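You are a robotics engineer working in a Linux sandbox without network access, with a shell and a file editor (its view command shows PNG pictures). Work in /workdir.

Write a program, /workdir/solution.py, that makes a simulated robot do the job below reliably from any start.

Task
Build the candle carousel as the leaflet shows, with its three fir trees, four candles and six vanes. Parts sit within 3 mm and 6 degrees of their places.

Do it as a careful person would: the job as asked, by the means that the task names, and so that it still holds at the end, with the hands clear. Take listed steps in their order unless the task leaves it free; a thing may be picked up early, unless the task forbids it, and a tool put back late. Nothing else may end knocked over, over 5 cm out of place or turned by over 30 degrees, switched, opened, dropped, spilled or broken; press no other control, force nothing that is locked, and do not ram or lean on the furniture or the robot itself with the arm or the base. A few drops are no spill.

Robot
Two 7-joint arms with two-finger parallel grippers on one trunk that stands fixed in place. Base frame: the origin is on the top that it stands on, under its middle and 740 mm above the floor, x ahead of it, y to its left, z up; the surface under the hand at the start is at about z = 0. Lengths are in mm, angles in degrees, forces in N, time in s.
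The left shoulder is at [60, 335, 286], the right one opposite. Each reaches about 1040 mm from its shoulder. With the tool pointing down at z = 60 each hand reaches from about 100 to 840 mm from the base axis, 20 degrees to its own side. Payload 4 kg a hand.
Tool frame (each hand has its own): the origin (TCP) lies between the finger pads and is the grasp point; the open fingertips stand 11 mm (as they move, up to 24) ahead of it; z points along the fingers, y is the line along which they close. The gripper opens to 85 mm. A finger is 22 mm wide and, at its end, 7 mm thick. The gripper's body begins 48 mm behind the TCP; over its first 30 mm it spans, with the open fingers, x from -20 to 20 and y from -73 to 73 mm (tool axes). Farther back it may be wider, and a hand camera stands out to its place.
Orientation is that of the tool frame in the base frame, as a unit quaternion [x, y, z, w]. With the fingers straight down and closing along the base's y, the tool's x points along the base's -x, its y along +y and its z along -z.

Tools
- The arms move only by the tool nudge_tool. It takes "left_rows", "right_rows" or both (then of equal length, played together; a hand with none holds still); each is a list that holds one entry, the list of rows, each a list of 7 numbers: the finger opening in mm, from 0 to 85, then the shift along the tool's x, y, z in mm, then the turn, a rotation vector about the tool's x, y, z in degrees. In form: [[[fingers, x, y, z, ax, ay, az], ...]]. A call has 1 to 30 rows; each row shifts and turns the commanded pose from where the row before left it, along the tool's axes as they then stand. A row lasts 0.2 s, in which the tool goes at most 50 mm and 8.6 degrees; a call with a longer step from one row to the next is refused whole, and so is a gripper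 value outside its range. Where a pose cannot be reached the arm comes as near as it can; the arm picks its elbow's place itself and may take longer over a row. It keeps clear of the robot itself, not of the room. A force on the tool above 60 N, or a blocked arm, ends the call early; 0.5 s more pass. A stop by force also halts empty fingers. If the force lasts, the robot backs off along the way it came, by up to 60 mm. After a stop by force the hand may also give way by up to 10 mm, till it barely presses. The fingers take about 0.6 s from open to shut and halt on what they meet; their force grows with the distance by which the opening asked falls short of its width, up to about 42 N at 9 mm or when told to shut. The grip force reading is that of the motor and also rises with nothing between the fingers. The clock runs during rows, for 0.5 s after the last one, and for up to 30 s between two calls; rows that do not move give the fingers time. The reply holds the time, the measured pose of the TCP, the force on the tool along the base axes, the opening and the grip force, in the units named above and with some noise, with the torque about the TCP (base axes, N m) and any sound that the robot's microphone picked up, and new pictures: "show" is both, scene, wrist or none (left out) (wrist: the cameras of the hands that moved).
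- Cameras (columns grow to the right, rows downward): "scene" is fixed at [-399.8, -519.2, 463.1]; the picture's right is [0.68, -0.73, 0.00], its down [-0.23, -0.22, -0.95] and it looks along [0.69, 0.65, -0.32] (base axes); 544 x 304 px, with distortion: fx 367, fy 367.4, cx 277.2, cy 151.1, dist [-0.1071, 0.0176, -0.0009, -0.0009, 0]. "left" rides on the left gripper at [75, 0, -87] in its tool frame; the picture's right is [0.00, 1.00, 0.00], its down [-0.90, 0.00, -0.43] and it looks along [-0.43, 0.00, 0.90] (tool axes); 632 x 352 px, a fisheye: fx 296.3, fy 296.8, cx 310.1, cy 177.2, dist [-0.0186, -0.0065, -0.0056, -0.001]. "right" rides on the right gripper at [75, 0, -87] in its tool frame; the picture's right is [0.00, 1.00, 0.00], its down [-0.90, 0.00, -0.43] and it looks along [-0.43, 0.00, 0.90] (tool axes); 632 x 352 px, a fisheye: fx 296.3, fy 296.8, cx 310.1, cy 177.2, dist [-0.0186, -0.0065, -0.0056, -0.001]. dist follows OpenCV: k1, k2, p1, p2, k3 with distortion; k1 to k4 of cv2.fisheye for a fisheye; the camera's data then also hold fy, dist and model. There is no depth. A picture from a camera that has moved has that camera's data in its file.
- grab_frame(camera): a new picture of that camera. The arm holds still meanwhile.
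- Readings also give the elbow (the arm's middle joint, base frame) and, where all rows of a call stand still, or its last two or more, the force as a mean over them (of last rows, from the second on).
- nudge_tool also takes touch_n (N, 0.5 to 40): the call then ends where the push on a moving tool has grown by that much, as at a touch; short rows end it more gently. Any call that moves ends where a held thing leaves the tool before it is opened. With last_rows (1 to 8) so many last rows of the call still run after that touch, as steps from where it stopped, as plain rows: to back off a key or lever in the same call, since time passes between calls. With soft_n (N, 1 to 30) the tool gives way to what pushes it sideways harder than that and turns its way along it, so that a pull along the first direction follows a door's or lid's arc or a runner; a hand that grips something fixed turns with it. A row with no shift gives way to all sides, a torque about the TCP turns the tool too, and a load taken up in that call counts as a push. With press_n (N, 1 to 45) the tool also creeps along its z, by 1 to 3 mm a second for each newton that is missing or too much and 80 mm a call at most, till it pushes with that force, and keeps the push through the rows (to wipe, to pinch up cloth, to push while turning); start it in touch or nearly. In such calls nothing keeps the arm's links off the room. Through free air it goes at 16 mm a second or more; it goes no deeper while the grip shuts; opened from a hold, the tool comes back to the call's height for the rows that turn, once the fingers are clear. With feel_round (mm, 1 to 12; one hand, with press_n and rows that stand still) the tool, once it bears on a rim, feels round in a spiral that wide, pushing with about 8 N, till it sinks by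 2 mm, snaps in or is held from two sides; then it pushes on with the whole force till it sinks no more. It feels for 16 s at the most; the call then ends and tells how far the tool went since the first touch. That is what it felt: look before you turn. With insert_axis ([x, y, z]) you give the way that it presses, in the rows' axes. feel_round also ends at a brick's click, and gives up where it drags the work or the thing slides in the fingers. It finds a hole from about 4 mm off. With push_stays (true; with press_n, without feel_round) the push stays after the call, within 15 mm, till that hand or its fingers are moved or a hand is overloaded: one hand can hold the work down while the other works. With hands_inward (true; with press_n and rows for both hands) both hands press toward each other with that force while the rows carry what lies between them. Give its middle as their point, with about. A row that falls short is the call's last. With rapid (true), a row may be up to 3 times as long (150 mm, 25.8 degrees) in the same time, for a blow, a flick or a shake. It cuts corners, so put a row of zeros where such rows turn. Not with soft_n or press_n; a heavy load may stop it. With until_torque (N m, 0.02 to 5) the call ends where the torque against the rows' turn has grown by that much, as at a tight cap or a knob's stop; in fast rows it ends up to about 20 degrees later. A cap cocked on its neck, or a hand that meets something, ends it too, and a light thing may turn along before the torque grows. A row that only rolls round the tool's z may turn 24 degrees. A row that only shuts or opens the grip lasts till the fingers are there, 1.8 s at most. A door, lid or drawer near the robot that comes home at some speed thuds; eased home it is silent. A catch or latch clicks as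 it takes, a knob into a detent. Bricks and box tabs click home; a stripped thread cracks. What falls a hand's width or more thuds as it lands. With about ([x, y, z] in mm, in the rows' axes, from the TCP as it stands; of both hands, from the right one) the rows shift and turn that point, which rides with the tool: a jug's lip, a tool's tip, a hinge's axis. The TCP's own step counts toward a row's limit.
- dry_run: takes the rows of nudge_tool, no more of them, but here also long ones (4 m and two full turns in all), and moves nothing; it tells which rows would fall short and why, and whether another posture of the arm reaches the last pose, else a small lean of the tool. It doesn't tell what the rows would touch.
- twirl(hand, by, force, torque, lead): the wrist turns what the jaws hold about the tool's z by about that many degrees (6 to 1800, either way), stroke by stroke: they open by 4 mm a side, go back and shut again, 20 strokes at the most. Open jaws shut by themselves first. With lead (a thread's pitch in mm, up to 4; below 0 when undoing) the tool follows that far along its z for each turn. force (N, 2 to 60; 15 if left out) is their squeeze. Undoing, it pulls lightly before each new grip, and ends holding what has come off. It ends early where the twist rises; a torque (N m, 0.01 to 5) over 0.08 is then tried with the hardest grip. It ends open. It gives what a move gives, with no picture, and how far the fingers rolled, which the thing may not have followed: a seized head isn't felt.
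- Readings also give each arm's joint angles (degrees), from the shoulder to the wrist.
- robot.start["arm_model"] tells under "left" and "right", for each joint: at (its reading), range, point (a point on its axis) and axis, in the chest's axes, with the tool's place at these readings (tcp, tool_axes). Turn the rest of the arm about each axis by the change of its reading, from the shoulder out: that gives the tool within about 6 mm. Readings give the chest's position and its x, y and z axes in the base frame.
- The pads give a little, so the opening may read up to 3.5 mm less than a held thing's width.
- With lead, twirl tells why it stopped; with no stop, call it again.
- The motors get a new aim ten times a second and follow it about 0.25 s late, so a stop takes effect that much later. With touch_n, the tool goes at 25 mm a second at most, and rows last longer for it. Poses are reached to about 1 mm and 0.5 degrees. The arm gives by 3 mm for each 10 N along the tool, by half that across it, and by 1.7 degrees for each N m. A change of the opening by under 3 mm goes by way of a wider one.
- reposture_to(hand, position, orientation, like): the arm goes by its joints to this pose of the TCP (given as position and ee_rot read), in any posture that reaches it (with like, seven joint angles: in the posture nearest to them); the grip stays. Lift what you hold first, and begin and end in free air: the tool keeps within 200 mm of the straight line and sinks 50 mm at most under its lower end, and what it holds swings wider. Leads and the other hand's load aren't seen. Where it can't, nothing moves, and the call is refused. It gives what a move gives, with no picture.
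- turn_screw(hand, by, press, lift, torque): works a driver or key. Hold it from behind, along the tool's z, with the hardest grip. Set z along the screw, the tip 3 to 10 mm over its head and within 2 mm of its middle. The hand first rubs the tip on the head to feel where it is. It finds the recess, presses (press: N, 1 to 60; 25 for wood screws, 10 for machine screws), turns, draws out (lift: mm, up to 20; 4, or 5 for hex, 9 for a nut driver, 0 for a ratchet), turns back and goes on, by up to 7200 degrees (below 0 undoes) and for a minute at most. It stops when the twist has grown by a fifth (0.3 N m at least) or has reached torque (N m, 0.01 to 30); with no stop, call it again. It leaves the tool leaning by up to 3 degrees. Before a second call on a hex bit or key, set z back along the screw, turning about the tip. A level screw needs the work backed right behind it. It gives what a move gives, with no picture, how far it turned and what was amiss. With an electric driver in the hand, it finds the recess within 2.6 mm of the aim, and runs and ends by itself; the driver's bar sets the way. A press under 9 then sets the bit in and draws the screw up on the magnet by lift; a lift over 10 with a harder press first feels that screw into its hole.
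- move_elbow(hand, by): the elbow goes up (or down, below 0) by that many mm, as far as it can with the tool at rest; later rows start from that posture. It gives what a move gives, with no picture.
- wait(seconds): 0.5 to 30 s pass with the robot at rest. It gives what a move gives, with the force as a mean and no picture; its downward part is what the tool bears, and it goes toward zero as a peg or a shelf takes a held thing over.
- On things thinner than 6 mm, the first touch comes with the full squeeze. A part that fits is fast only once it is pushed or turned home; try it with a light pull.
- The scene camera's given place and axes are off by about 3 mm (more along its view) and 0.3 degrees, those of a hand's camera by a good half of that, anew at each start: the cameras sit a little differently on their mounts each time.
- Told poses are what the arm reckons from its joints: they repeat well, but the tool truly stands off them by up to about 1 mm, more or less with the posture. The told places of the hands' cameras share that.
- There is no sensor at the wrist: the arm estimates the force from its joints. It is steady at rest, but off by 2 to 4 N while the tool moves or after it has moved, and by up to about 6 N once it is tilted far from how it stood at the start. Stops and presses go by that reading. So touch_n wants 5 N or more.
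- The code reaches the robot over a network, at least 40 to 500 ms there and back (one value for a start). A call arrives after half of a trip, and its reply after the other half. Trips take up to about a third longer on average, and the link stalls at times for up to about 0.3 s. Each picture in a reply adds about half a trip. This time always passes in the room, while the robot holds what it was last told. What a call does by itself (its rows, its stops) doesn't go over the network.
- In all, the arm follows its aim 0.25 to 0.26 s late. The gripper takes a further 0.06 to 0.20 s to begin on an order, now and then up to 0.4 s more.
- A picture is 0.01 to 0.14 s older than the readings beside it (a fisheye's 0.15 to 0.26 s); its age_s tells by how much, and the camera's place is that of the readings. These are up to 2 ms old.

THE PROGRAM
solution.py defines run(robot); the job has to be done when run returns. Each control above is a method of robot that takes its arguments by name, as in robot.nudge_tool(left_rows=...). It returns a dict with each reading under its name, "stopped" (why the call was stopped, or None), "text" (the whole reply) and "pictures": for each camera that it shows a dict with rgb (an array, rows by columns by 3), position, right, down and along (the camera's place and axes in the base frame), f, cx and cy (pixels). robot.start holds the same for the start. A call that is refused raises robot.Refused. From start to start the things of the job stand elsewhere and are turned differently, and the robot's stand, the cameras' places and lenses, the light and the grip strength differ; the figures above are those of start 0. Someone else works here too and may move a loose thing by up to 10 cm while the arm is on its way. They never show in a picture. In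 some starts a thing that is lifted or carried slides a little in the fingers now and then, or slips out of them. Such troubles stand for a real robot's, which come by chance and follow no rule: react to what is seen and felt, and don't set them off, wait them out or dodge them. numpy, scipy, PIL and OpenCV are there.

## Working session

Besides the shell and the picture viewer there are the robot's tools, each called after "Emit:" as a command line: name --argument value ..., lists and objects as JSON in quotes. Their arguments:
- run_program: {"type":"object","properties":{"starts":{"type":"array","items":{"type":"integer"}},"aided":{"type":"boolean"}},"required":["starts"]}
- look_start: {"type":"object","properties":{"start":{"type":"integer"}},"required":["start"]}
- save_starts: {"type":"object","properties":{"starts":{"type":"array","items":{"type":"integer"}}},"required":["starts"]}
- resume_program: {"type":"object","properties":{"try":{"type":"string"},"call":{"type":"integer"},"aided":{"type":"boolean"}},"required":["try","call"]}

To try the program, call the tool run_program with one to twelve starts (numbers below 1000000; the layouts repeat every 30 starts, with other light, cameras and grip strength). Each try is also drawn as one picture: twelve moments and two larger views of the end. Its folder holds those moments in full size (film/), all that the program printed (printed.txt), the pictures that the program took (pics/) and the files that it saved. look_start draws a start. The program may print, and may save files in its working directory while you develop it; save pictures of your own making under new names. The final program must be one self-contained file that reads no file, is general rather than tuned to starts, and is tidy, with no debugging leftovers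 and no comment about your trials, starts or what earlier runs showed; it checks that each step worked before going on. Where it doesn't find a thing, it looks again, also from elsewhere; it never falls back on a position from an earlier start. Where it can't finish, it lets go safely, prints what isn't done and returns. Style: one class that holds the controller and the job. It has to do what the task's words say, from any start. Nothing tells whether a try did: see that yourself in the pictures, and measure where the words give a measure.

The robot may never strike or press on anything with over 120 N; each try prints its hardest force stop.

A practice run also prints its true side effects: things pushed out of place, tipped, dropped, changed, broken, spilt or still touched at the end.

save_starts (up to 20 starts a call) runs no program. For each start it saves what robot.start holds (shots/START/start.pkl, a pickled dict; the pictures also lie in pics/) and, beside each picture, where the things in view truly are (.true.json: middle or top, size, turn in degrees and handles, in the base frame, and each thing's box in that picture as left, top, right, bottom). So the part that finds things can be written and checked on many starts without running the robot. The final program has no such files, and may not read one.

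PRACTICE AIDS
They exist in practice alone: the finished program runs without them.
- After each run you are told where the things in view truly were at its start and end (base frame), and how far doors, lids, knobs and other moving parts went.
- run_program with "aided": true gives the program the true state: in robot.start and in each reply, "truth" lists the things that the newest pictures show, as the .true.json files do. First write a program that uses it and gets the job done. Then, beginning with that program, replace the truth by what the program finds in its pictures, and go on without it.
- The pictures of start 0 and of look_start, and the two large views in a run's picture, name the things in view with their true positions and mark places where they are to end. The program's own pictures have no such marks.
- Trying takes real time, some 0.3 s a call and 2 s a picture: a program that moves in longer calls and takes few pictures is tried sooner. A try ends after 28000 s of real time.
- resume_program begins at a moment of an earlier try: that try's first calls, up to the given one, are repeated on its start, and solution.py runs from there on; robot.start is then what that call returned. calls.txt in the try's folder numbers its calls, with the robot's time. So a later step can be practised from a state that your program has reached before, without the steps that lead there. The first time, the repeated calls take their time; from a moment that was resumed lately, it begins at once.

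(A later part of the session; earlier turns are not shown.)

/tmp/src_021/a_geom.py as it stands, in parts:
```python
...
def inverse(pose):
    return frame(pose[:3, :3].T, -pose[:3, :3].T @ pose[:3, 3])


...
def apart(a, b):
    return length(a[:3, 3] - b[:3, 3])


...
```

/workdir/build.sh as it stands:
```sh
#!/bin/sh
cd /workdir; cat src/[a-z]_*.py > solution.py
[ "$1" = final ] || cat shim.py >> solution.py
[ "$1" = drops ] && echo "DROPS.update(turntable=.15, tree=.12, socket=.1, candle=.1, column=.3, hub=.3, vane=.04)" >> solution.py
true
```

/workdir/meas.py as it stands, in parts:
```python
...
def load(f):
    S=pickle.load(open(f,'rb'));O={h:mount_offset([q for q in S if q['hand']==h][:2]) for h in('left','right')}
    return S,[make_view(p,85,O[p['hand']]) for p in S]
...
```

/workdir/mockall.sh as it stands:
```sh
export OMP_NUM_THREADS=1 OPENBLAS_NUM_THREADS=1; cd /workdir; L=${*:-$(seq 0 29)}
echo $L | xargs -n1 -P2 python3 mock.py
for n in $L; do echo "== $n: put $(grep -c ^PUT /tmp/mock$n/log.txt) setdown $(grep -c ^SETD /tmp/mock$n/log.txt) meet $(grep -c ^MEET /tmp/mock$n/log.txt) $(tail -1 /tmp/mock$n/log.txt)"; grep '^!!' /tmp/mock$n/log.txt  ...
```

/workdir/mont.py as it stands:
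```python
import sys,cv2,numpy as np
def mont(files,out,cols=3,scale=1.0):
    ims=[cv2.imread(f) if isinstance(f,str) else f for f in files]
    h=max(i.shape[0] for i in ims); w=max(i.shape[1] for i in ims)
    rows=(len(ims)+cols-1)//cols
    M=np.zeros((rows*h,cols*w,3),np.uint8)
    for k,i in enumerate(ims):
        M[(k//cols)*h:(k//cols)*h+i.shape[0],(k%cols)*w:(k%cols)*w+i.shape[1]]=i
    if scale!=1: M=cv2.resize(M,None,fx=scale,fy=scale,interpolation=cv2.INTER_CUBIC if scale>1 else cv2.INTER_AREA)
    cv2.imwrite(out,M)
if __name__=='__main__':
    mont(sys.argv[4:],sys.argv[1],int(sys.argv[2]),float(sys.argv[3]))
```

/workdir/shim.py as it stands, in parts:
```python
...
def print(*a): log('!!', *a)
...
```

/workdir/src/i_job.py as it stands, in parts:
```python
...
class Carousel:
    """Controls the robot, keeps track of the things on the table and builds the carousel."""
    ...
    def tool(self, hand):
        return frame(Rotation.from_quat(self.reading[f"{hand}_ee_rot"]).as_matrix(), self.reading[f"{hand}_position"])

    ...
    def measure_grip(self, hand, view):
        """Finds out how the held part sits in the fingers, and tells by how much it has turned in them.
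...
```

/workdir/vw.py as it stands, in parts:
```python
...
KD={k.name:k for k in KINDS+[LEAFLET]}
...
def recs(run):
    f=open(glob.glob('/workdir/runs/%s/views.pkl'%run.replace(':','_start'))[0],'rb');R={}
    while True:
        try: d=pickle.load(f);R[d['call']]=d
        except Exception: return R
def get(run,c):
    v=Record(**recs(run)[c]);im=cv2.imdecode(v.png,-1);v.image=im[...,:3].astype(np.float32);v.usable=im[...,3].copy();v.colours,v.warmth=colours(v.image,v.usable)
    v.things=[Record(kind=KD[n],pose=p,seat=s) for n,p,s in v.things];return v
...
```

```bash
cd /workdir && ./build.sh && cat vw.py && cat > t54.py <<'EOF'
import os; os.environ['OMP_NUM_THREADS']=os.environ['OPENBLAS_NUM_THREADS']='1'
from vw import *
import time
D=pickle.load(open('/tmp/grips.pkl','rb'))
hard={('017:71',228),('014:59',237),('016:68',462),('016:70',403),('015:69',511)}
L=[r for r in D if (r['run'],r['c']) in hard or r['big']]
last=None
for r in L:
    if r['run']!=last: recs.cache_clear();last=r['run']
    v=get(r['run'],r['c']);n,hp=v.held[v.hand];K=KD[n]
    me=min((x for x in v.things if x.kind is K),key=lambda x:apart(x.pose,v.tool@inverse(hp)))
    c=Carousel.__new__(Carousel);c.things=v.things;c.held={v.hand:Record(thing=me,pose=hp,slid=0)}
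    t=time.process_time();a=c.measure_grip(v.hand,v)
    print(r['run'],r['c'],n,'hard' if (r['run'],r['c']) in hard else '', {k:r[k] for k in r if k not in('run','c','kind')},'-> angle %.1f merit %.2f'%(a,me.merit),(inverse(c.held[v.hand].pose)-inverse(hp))[:3,3],'%.2fs'%(time.process_time()-t))
EOF
python3 t54.py 2>&1 | cut -c1-230
```

```text
import pickle,glob,sys
for _f in sorted(glob.glob('/workdir/src/[a-z]_*.py')): exec(open(_f).read())
from mont import mont
np.set_printoptions(suppress=True,linewidth=200,precision=2)
KD={k.name:k for k in KINDS+[LEAFLET]}
PAL=np.array([(170,170,170),(0,200,0),(0,0,255),(0,255,255),(90,160,230),(40,50,100),(255,120,0)],np.uint8)
def P(T): return '%s %s' % (T[:3, 3].round(1), Rotation.from_matrix(T[:3, :3]).as_euler('ZYX', degrees=True).round(1))
@lru_cache(None)
def recs(run):
    f=open(glob.glob('/workdir/runs/%s/views.pkl'%run.replace(':','_start'))[0],'rb');R={}
    while True:
        try: d=pickle.load(f);R[d['call']]=d
        except Exception: return R
def get(run,c):
    v=Record(**recs(run)[c]);im=cv2.imdecode(v.png,-1);v.image=im[...,:3].astype(np.float32);v.usable=im[...,3].copy();v.colours,v.warmth=colours(v.image,v.usable)
    v.things=[Record(kind=KD[n],pose=p,seat=s) for n,p,s in v.things];return v
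def pic(v,items=None,lab=False,z=1,box=None,g=.6):
    im=(PAL[v.colours]*np.where(v.usable>0,1,.4)[...,None]).astype(np.uint8) if lab else (255*(v.image[...,::-1]/255)**g).astype(np.uint8)
    if items is None: items=solids_of(v.things)
    x0,y0,x1,y1=box or (0,0,im.shape[1],im.shape[0]);im=cv2.resize(im[y0:y1,x0:x1],None,fx=z,fy=z,interpolation=cv2.INTER_CUBIC)
    for m,T in items:
        c,o=visible_edges(v,m,T,[i for i in items if i[1] is not T])
        for q in project(v,carry(T,m.edges[c[o],:3])): cv2.circle(im,tuple(int(round(a*8)) for a in((q-(x0,y0)+.5)*z-.5)),6 if z>1.5 else 2,(0,255,0),-1,cv2.LINE_AA,3)
    cv2.putText(im,str(v.call),(3,14),0,.5,(255,255,255));return im
if __name__=='__main__':
    ims=[];mode='';
    for a in sys.argv[1:]:
        if ':' in a: run=a
        elif a[0]=='-': mode=a
        else: ims.append(pic(get(run,int(a)),[] if 'r' in mode or 'l' in mode else None,'l' in mode,*((2,(158,110,474,286)) if 'z' in mode else ())))
    mont(ims,'/workdir/v/a.png',min(3,len(ims)))
def world(v):
    c=Carousel.__new__(Carousel);c.set_walls(*v.walls);c.things=v.things;c.held=dict.fromkeys(SIDES);return c
013:41 147 tree  {'hand': 'l', 'merit': 0.84, 'big': np.True_, 'first': True, 'dirty': False, 'd': array([-0.1,  0.5,  3.6]), 'a': array([-0.3, -4.3,  0.6]), 'ok': 3} -> angle 4.1 merit 0.84 [-0.01  0.48  3.44] 0.23s
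013:41 363 socket  {'hand': 'l', 'merit': 0.42, 'big': np.True_, 'first': True, 'dirty': False, 'd': array([-12.1,   0.1,  -1.2]), 'a': array([  0. , -30.2,  -0.1]), 'ok': 3} -> angle 2.0 merit 0.90 [-14.28  -0.04   9.6 ] 0.12s
013:41 445 socket  {'hand': 'l', 'merit': 0.55, 'big': np.True_, 'first': False, 'dirty': True, 'd': array([ 3.9, -0.1,  8. ]), 'a': array([-0.2,  7.5,  0.3]), 'ok': 3} -> angle 7.5 merit 0.55 [ 3.89 -0.06  8.01] 0.12s
013:41 448 socket  {'hand': 'l', 'merit': 0.63, 'big': np.True_, 'first': False, 'dirty': True, 'd': array([20.2,  0.7, -8.1]), 'a': array([-0.4, 57.3, -0. ]), 'ok': 3} -> angle 0.1 merit 0.38 [-0.14  0.17  0.04] 0.14s
013:42 109 tree  {'hand': 'r', 'merit': 0.81, 'big': np.True_, 'first': False, 'dirty': False, 'd': array([1.8, 0.1, 3.5]), 'a': array([-0.2, -2.5, -0. ]), 'ok': 3} -> angle 2.4 merit 0.81 [1.82 0.12 3.56] 0.19s
013:42 308 candle  {'hand': 'r', 'merit': 0.94, 'big': np.True_, 'first': False, 'dirty': False, 'd': array([ 8.3, -0.8, -2.4]), 'a': array([ 0.9,  8.9, -0.2]), 'ok': 3} -> angle 4.5 merit 0.94 [ 6.43 -0.71  2.69] 0.14s
013:47 576 vane  {'hand': 'l', 'merit': 0.65, 'big': np.True_, 'first': False, 'dirty': False, 'd': array([ 5.5, -0.2, -3.3]), 'a': array([0.2, 6.4, 0.8]), 'ok': 9} -> angle 6.4 merit 0.65 [ 5.53 -0.18 -3.27] 0.12s
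013:47 600 vane  {'hand': 'l', 'merit': 0.95, 'big': np.True_, 'first': False, 'dirty': True, 'd': array([3.1, 0. , 0.3]), 'a': array([0. , 3.8, 0.1]), 'ok': 9} -> angle 3.5 merit 0.98 [2.92 0.03 0.6 ] 0.14s
013:47 686 vane  {'hand': 'l', 'merit': 0.9, 'big': np.True_, 'first': False, 'dirty': False, 'd': array([-1.9,  0.1,  0.8]), 'a': array([-0.8, -5.6, -0.3]), 'ok': 3} -> angle 5.6 merit 0.90 [-1.88  0.12  0.71] 0.16s
013:47 703 vane  {'hand': 'r', 'merit': 0.89, 'big': np.True_, 'first': False, 'dirty': False, 'd': array([7.5, 0.1, 1.4]), 'a': array([-0.2,  2.8, -0.4]), 'ok': 3} -> angle 2.9 merit 0.89 [7.46 0.08 1.45] 0.16s
013:49 495 vane  {'hand': 'l', 'merit': 0.75, 'big': np.True_, 'first': True, 'dirty': False, 'd': array([ 1.8,  0.1, -3.4]), 'a': array([ 0.3, -0.6,  0.9]), 'ok': False} -> angle 1.1 merit 0.75 [ 1.81  0.08 -3.37] 0.13s
013:51 123 tree  {'hand': 'r', 'merit': 0.79, 'big': np.True_, 'first': True, 'dirty': False, 'd': array([3.1, 1. , 4.4]), 'a': array([ 0. , 11.5, -0.5]), 'ok': 3} -> angle 11.5 merit 0.79 [3.11 0.98 4.37] 0.20s
013:51 533 vane  {'hand': 'l', 'merit': 0.89, 'big': np.True_, 'first': True, 'dirty': False, 'd': array([ 3.3, -0.1, -0.7]), 'a': array([ 0.4, -1.8, -0.2]), 'ok': 3} -> angle 1.9 merit 0.89 [ 3.28 -0.09 -0.71] 0.11s
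013:51 778 vane  {'hand': 'r', 'merit': 0.92, 'big': np.True_, 'first': True, 'dirty': False, 'd': array([-1.5, -1. ,  2.8]), 'a': array([-2.3,  5. ,  0.2]), 'ok': 3} -> angle 5.5 merit 0.92 [-1.55 -1.04  2.8 ] 0.02s
013:51 801 vane  {'hand': 'l', 'merit': 0.91, 'big': np.True_, 'first': False, 'dirty': False, 'd': array([3.7, 0.1, 2.6]), 'a': array([ 0.1,  1.8, -0.1]), 'ok': 3} -> angle 1.5 merit 0.92 [4.01 0.07 1.75] 0.16s
014:46 42 turntable  {'hand': 'l', 'merit': 0.85, 'big': np.True_, 'first': False, 'dirty': False, 'd': array([ 2.6, -0. ,  1.8]), 'a': array([ 1.4, -0.5,  2. ]), 'ok': 4} -> angle 2.5 merit 0.85 [ 2.6  -0.04  1.84] 0.19s
014:46 150 tree  {'hand': 'l', 'merit': 0.75, 'big': np.True_, 'first': True, 'dirty': False, 'd': array([ 1. , -0.3,  3.4]), 'a': array([ 0.2, -1.8, -0.3]), 'ok': 3} -> angle 1.9 merit 0.75 [ 1.04 -0.34  3.44] 0.20s
014:46 616 vane  {'hand': 'l', 'merit': 0.76, 'big': np.True_, 'first': False, 'dirty': False, 'd': array([ 0. , -0.3,  0.3]), 'a': array([ 0.2,  5. , -0.4]), 'ok': 3} -> angle 1.2 merit 0.78 [ 0.98 -0.19 -1.65] 0.14s
014:53 377 hub  {'hand': 'r', 'merit': 0.74, 'big': np.True_, 'first': True, 'dirty': False, 'd': array([ 4.1, -0.3,  9.2]), 'a': array([ 0.9,  1.8, -0.5]), 'ok': False} -> angle 2.0 merit 0.74 [ 4.07 -0.3   9.16] 0.14s
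014:54 199 tree  {'hand': 'r', 'merit': 0.84, 'big': np.True_, 'first': False, 'dirty': False, 'd': array([-1.7,  0.1,  2.5]), 'a': array([-0.1, -6.1,  0.2]), 'ok': 3} -> angle 6.2 merit 0.84 [-1.74  0.1   2.57] 0.22s
014:55 398 hub  {'hand': 'l', 'merit': 0.78, 'big': np.True_, 'first': True, 'dirty': False, 'd': array([-1.9, -0.3,  4.5]), 'a': array([  0.3, -10. ,   0.3]), 'ok': 3} -> angle 1.0 merit 0.79 [-1.52 -0.48  3.81] 0.14s
014:55 546 vane  {'hand': 'r', 'merit': 0.92, 'big': np.True_, 'first': True, 'dirty': False, 'd': array([-0.9, -0.4, -3.2]), 'a': array([-0.3, -2.9, -0.9]), 'ok': 3} -> angle 0.7 merit 0.78 [-0.79 -0.46 -0.33] 0.02s
014:55 655 vane  {'hand': 'l', 'merit': 0.62, 'big': np.True_, 'first': True, 'dirty': False, 'd': array([-1. , -0.7,  7.5]), 'a': array([-2.1, -5.8,  0.4]), 'ok': 9} -> angle 6.2 merit 0.62 [-0.98 -0.67  7.54] 0.16s
014:56 198 tree  {'hand': 'l', 'merit': 0.82, 'big': np.True_, 'first': True, 'dirty': False, 'd': array([-1.4,  0.1,  2.8]), 'a': array([ 0. , -2.1,  0.1]), 'ok': False} -> angle 0.7 merit 0.70 [-0.05 -0.45  0.48] 0.02s
014:56 832 vane  {'hand': 'l', 'merit': 0.68, 'big': np.True_, 'first': False, 'dirty': False, 'd': array([ 3.2, -0.2,  1.3]), 'a': array([ 0.5,  7.5, -0.2]), 'ok': 3} -> angle 7.5 merit 0.68 [ 3.21 -0.24  1.3 ] 0.15s
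014:59 237 candle hard {'hand': 'l', 'merit': 0.85, 'big': np.True_, 'first': False, 'dirty': False, 'd': array([ 6.6,  0.1, -0.6]), 'a': array([0.1, 9.7, 0. ]), 'ok': 14} -> angle 2.8 merit 0.98 [ 2.3  -0.06  9.35] 0.11s
014:59 240 candle  {'hand': 'l', 'merit': 0.91, 'big': np.True_, 'first': False, 'dirty': True, 'd': array([-1.4, -0.1,  3.3]), 'a': array([ 0.1, -7.5, -0. ]), 'ok': 14} -> angle 7.5 merit 0.91 [-1.43 -0.13  3.32] 0.02s
015:60 431 vane  {'hand': 'l', 'merit': 0.96, 'big': np.True_, 'first': False, 'dirty': False, 'd': array([-2.6,  0.1,  1.7]), 'a': array([-0.3,  0. ,  0.1]), 'ok': 9} -> angle 0.4 merit 0.96 [-2.58  0.07  1.63] 0.12s
015:60 486 vane  {'hand': 'l', 'merit': 0.67, 'big': np.True_, 'first': True, 'dirty': False, 'd': array([0.4, 0. , 4.3]), 'a': array([-2.2, -3.4,  0.8]), 'ok': 3} -> angle 4.2 merit 0.67 [0.4  0.01 4.27] 0.13s
015:60 576 vane  {'hand': 'l', 'merit': 0.93, 'big': np.True_, 'first': False, 'dirty': False, 'd': array([3.5, 0. , 0.4]), 'a': array([ 0.2,  3.3, -0.3]), 'ok': 9} -> angle 3.2 merit 0.93 [3.27 0.01 0.75] 0.11s
015:60 667 vane  {'hand': 'l', 'merit': 0.94, 'big': np.True_, 'first': False, 'dirty': False, 'd': array([-4.1,  0. ,  3.6]), 'a': array([-1.8, -0.9,  0.6]), 'ok': 3} -> angle 2.1 merit 0.94 [-4.13  0.04  3.63] 0.13s
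015:69 511 vane hard {'hand': 'l', 'merit': 0.76, 'big': np.True_, 'first': True, 'dirty': False, 'd': array([-15.1,  -0.2,  11. ]), 'a': array([  0.4, -24.2,  -0.2]), 'ok': False} -> angle 0.8 merit 0.71 [-1.55  0.11 -0.92] 0.11s
015:69 514 vane  {'hand': 'l', 'merit': 0.9, 'big': np.True_, 'first': False, 'dirty': True, 'd': array([-13.7,  -0.5,  -7.3]), 'a': array([ -0.1, -29.5,  -0.3]), 'ok': False} -> angle 0.3 merit 0.86 [-1.5  -0.07 -3.85] 0.12s
015:80 575 vane  {'hand': 'l', 'merit': 0.77, 'big': np.True_, 'first': False, 'dirty': False, 'd': array([ 1.2, -0.1, -1.3]), 'a': array([-0.4,  5.5,  0.3]), 'ok': 9} -> angle 5.1 merit 0.85 [-0.06 -0.4   1.03] 0.13s
015:80 599 vane  {'hand': 'l', 'merit': 0.92, 'big': np.True_, 'first': False, 'dirty': True, 'd': array([3.2, 0.1, 0. ]), 'a': array([-0.1,  8.5, -0.1]), 'ok': 9} -> angle 8.5 merit 0.92 [3.21 0.06 0.05] 0.01s
015:83 601 vane  {'hand': 'l', 'merit': 0.86, 'big': np.True_, 'first': True, 'dirty': False, 'd': array([ 2.7,  0.3, -4.1]), 'a': array([ 0.3,  1.8, -0. ]), 'ok': 9} -> angle 1.8 merit 0.86 [ 2.39  0.29 -3.71] 0.11s
015:84 45 turntable  {'hand': 'r', 'merit': 0.78, 'big': np.True_, 'first': False, 'dirty': False, 'd': array([ 3.2, -0. ,  2. ]), 'a': array([-0.5, -1.1, -0.7]), 'ok': 4} -> angle 1.3 merit 0.79 [ 3.26 -0.01  2.  ] 0.19s
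015:84 350 hub  {'hand': 'r', 'merit': 0.93, 'big': np.True_, 'first': False, 'dirty': False, 'd': array([-0.1, -0. ,  4. ]), 'a': array([0.1, 0.1, 1. ]), 'ok': 3} -> angle 1.0 merit 0.93 [-0.1  -0.01  4.04] 0.23s
015:86 544 vane  {'hand': 'l', 'merit': 0.75, 'big': np.True_, 'first': False, 'dirty': False, 'd': array([ 0.3, -0.2,  3.5]), 'a': array([ 0.6,  3.3, -0.2]), 'ok': 9} -> angle 1.2 merit 0.64 [ 1.18 -0.25  1.65] 0.14s
015:87 570 vane  {'hand': 'l', 'merit': 0.82, 'big': np.True_, 'first': True, 'dirty': False, 'd': array([ 1. ,  0. , -3.5]), 'a': array([ 0.4,  1. , -0.3]), 'ok': 3} -> angle 1.0 merit 0.82 [ 0.68 -0.02 -2.93] 0.13s
015:88 627 vane  {'hand': 'r', 'merit': 0.85, 'big': np.True_, 'first': True, 'dirty': False, 'd': array([-2.9, -0.4, -2. ]), 'a': array([ 0.4, -0.4, -0.3]), 'ok': 9} -> angle 0.6 merit 0.85 [-2.91 -0.39 -2.02] 0.15s
015:88 690 vane  {'hand': 'r', 'merit': 0.84, 'big': np.True_, 'first': True, 'dirty': False, 'd': array([-2.8, -0.4, -2.2]), 'a': array([ 0.4, -1.7, -0.2]), 'ok': 3} -> angle 1.8 merit 0.84 [-2.78 -0.4  -2.18] 0.14s
016:112 40 turntable  {'hand': 'l', 'merit': 0.82, 'big': np.True_, 'first': True, 'dirty': False, 'd': array([3.3, 0.1, 2.9]), 'a': array([ 3.7, -1.9,  5.8]), 'ok': 4} -> angle 7.1 merit 0.82 [3.3  0.12 2.89] 0.17s
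016:112 524 vane  {'hand': 'l', 'merit': 0.7, 'big': np.True_, 'first': False, 'dirty': False, 'd': array([ 2.8,  0.2, -1.6]), 'a': array([0.1, 0.3, 1.1]), 'ok': 3} -> angle 1.2 merit 0.70 [ 2.83  0.25 -1.57] 0.13s
016:115 686 vane  {'hand': 'l', 'merit': 0.76, 'big': np.True_, 'first': False, 'dirty': False, 'd': array([-1.5, -0.4,  2.7]), 'a': array([-0.3, -0.5, -0.5]), 'ok': 3} -> angle 0.9 merit 0.77 [-1.65 -0.4   2.95] 0.13s
016:115 728 vane  {'hand': 'l', 'merit': 0.94, 'big': np.True_, 'first': True, 'dirty': False, 'd': array([-1.4,  0. ,  4.4]), 'a': array([0.1, 1.4, 0.3]), 'ok': 3} -> angle 0.3 merit 0.83 [ 0.76 -0.03  0.76] 0.02s
016:118 635 vane  {'hand': 'r', 'merit': 0.82, 'big': np.True_, 'first': True, 'dirty': False, 'd': array([-2.7, -0.1, -1.4]), 'a': array([ 0.3,  0.3, -0.3]), 'ok': 9} -> angle 0.9 merit 0.84 [-1.77 -0.04 -3.85] 0.16s
016:119 139 tree  {'hand': 'r', 'merit': 0.79, 'big': np.True_, 'first': True, 'dirty': False, 'd': array([0.3, 1.4, 1.8]), 'a': array([-1.7,  5.9, -1.6]), 'ok': 23} -> angle 6.4 merit 0.79 [0.27 1.36 1.81] 0.20s
016:119 561 vane  {'hand': 'r', 'merit': 0.9, 'big': np.True_, 'first': False, 'dirty': False, 'd': array([6.4, 0.3, 1.7]), 'a': array([-0.1,  3.5,  0. ]), 'ok': 9} -> angle 3.5 merit 0.90 [6.3  0.35 1.93] 0.15s
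016:61 784 vane  {'hand': 'l', 'merit': 0.56, 'big': np.True_, 'first': True, 'dirty': False, 'd': array([-5.8, -2.7,  0.2]), 'a': array([ -2.1, -13.8,   2.5]), 'ok': 3} -> angle 4.2 merit 0.51 [-0.62 -3.01 -0.07] 0.16s
016:61 798 vane  {'hand': 'l', 'merit': 0.64, 'big': np.True_, 'first': False, 'dirty': True, 'd': array([ 3. ,  1. , -1.9]), 'a': array([-7.7,  8.9,  1.4]), 'ok': 3} -> angle 0.6 merit 0.48 [0.08 0.26 0.44] 0.17s
016:64 551 vane  {'hand': 'l', 'merit': 0.81, 'big': np.True_, 'first': True, 'dirty': False, 'd': array([-0.2,  0.5,  4.7]), 'a': array([ 3.9,  5.3, -0.8]), 'ok': 3} -> angle 6.6 merit 0.81 [-0.24  0.46  4.71] 0.18s
016:67 396 vane  {'hand': 'l', 'merit': 0.86, 'big': np.True_, 'first': True, 'dirty': False, 'd': array([-0.7, -0.2, -2.1]), 'a': array([ 0.4, -4.5,  0.1]), 'ok': 3} -> angle 4.5 merit 0.86 [-0.75 -0.21 -2.07] 0.15s
016:67 449 vane  {'hand': 'l', 'merit': 0.78, 'big': np.True_, 'first': True, 'dirty': False, 'd': array([ 1.3,  0. , -0.9]), 'a': array([ 0.3,  4.7, -0.4]), 'ok': 3} -> angle 4.8 merit 0.78 [ 1.29  0.05 -0.88] 0.13s
016:68 462 vane hard {'hand': 'l', 'merit': 0.77, 'big': np.True_, 'first': True, 'dirty': False, 'd': array([-16.1,  -0.2,  13.4]), 'a': array([ -0.2, -26.1,   0.8]), 'ok': False} -> angle 1.4 merit 0.73 [-3.6   0.22  3.15] 0.11s
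016:68 555 vane  {'hand': 'l', 'merit': 0.58, 'big': np.True_, 'first': True, 'dirty': False, 'd': array([ 0. , -0.4,  4.7]), 'a': array([-2.6, -2.9,  0.8]), 'ok': 3} -> angle 4.0 merit 0.58 [ 0.01 -0.38  4.71] 0.16s
016:70 403 vane hard {'hand': 'l', 'merit': 0.71, 'big': np.True_, 'first': True, 'dirty': False, 'd': array([-15.5,   0.2,  14.7]), 'a': array([  0. , -25.3,   0.3]), 'ok': False} -> angle 0.6 merit 0.49 [ 0.52 -0.12  0.46] 0.13s
016:70 608 vane  {'hand': 'r', 'merit': 0.89, 'big': np.True_, 'first': True, 'dirty': False, 'd': array([ 2.1, -0.2, -2.3]), 'a': array([ 0.2, -0.2, -0.2]), 'ok': 3} -> angle 0.3 merit 0.90 [ 2.06 -0.16 -2.23] 0.12s
016:72 272 candle  {'hand': 'r', 'merit': 0.95, 'big': np.True_, 'first': True, 'dirty': False, 'd': array([ 2.3, -0. , -5. ]), 'a': array([0.3, 1.2, 0.1]), 'ok': 3} -> angle 1.3 merit 0.95 [ 2.31 -0.04 -5.03] 0.12s
017:102 290 candle  {'hand': 'r', 'merit': 0.98, 'big': np.True_, 'first': True, 'dirty': False, 'd': array([ 1.5, -0.1, -4.3]), 'a': array([-0.4,  1.5,  0. ]), 'ok': 3} -> angle 1.6 merit 0.98 [ 1.43 -0.06 -4.22] 0.12s
017:149 610 vane  {'hand': 'l', 'merit': 0.92, 'big': np.True_, 'first': False, 'dirty': False, 'd': array([-4.3,  0.1,  2.7]), 'a': array([-0. , -6.6, -0.2]), 'ok': False} -> angle 6.6 merit 0.92 [-4.28  0.15  2.74] 0.16s
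017:71 228 candle hard {'hand': 'r', 'merit': 0.81, 'big': np.True_, 'first': False, 'dirty': False, 'd': array([-8.4, -0.9,  7.9]), 'a': array([ -0.2, -15.7,   0. ]), 'ok': 3} -> angle 1.0 merit 0.71 [ 2.16 -0.19 -4.12] 0.13s
017:71 231 candle  {'hand': 'r', 'merit': 0.78, 'big': np.True_, 'first': False, 'dirty': True, 'd': array([-7.3,  0.7,  8.8]), 'a': array([ 0.6, -3.7,  0.2]), 'ok': 3} -> angle 0.9 merit 0.55 [-0.04 -0.16  0.04] 0.13s
017:71 480 vane  {'hand': 'l', 'merit': 0.92, 'big': np.True_, 'first': True, 'dirty': False, 'd': array([-1.7,  0.3, -2.1]), 'a': array([-2.5, -4.3,  0.6]), 'ok': 9} -> angle 5.0 merit 0.92 [-1.73  0.29 -2.09] 0.15s
017:73 353 column  {'hand': 'l', 'merit': 0.82, 'big': np.True_, 'first': True, 'dirty': False, 'd': array([0.3, 0.7, 3.8]), 'a': array([-0.4, -0.4,  0. ]), 'ok': 4} -> angle 0.6 merit 0.83 [0.17 0.74 4.11] 0.25s
017:73 598 vane  {'hand': 'l', 'merit': 0.92, 'big': np.True_, 'first': False, 'dirty': False, 'd': array([ 6.5, -0. ,  3.8]), 'a': array([ 0.2,  3.9, -0.3]), 'ok': 3} -> angle 3.9 merit 0.92 [ 6.47 -0.05  3.81] 0.16s
017:73 632 vane  {'hand': 'l', 'merit': 0.75, 'big': np.True_, 'first': True, 'dirty': False, 'd': array([-8.7,  0.5,  7.6]), 'a': array([-1.4, -6. ,  0.7]), 'ok': 9} -> angle 5.4 merit 0.94 [-1.95 -0.05 -0.66] 0.14s
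017:73 654 vane  {'hand': 'r', 'merit': 0.89, 'big': np.True_, 'first': True, 'dirty': False, 'd': array([-5.8, -0.2, -5.4]), 'a': array([-0.7,  1.8, -1.5]), 'ok': 9} -> angle 2.0 merit 0.91 [-5.6  -0.23 -7.15] 0.16s
017:73 710 vane  {'hand': 'l', 'merit': 0.83, 'big': np.True_, 'first': False, 'dirty': False, 'd': array([ 1.8,  0.2, -2.5]), 'a': array([0.5, 5. , 0.2]), 'ok': 3} -> angle 5.0 merit 0.84 [ 1.76  0.21 -2.34] 0.14s
017:91 194 socket  {'hand': 'r', 'merit': 0.98, 'big': np.True_, 'first': False, 'dirty': False, 'd': array([ 0.1,  0.2, -6.1]), 'a': array([-0.4, -0.2, -0. ]), 'ok': 3} -> angle 0.4 merit 0.98 [ 0.1   0.16 -6.1 ] 0.12s
017:91 457 vane  {'hand': 'l', 'merit': 0.77, 'big': np.True_, 'first': True, 'dirty': False, 'd': array([-1.3,  0. , -1.7]), 'a': array([ 0.5,  4.5, -0.1]), 'ok': 3} -> angle 4.6 merit 0.79 [-1.56  0.04 -1.38] 0.14s
017:91 601 vane  {'hand': 'l', 'merit': 0.83, 'big': np.True_, 'first': False, 'dirty': False, 'd': array([ 4.3, -0.1, -0.5]), 'a': array([ 0.3,  9.7, -0.1]), 'ok': 3} -> angle 9.7 merit 0.83 [ 4.31 -0.06 -0.52] 0.11s
017:98 582 vane  {'hand': 'l', 'merit': 0.73, 'big': np.True_, 'first': False, 'dirty': False, 'd': array([ 1.9,  0.2, -2.8]), 'a': array([-0.2,  4.1,  0.8]), 'ok': 3} -> angle 4.2 merit 0.80 [ 1.13  0.17 -1.15] 0.14s
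017:98 638 vane  {'hand': 'l', 'merit': 0.83, 'big': np.True_, 'first': False, 'dirty': False, 'd': array([ 2.4,  0.1, -4.1]), 'a': array([ 0.8,  6.1, -0.2]), 'ok': 3} -> angle 5.4 merit 0.84 [ 1.79  0.03 -2.54] 0.13s
017:98 747 vane  {'hand': 'r', 'merit': 0.84, 'big': np.True_, 'first': True, 'dirty': False, 'd': array([-11.2,   0.1,   2.6]), 'a': array([-0.1, 31.8,  0.6]), 'ok': False} -> angle 31.8 merit 0.84 [-11.25   0.1    2.57] 0.12s
```

```bash
cd /workdir && ./build.sh && (nohup sh mockall.sh > /tmp/mockall.out 2>&1 &)
```

```text
(no output)
```

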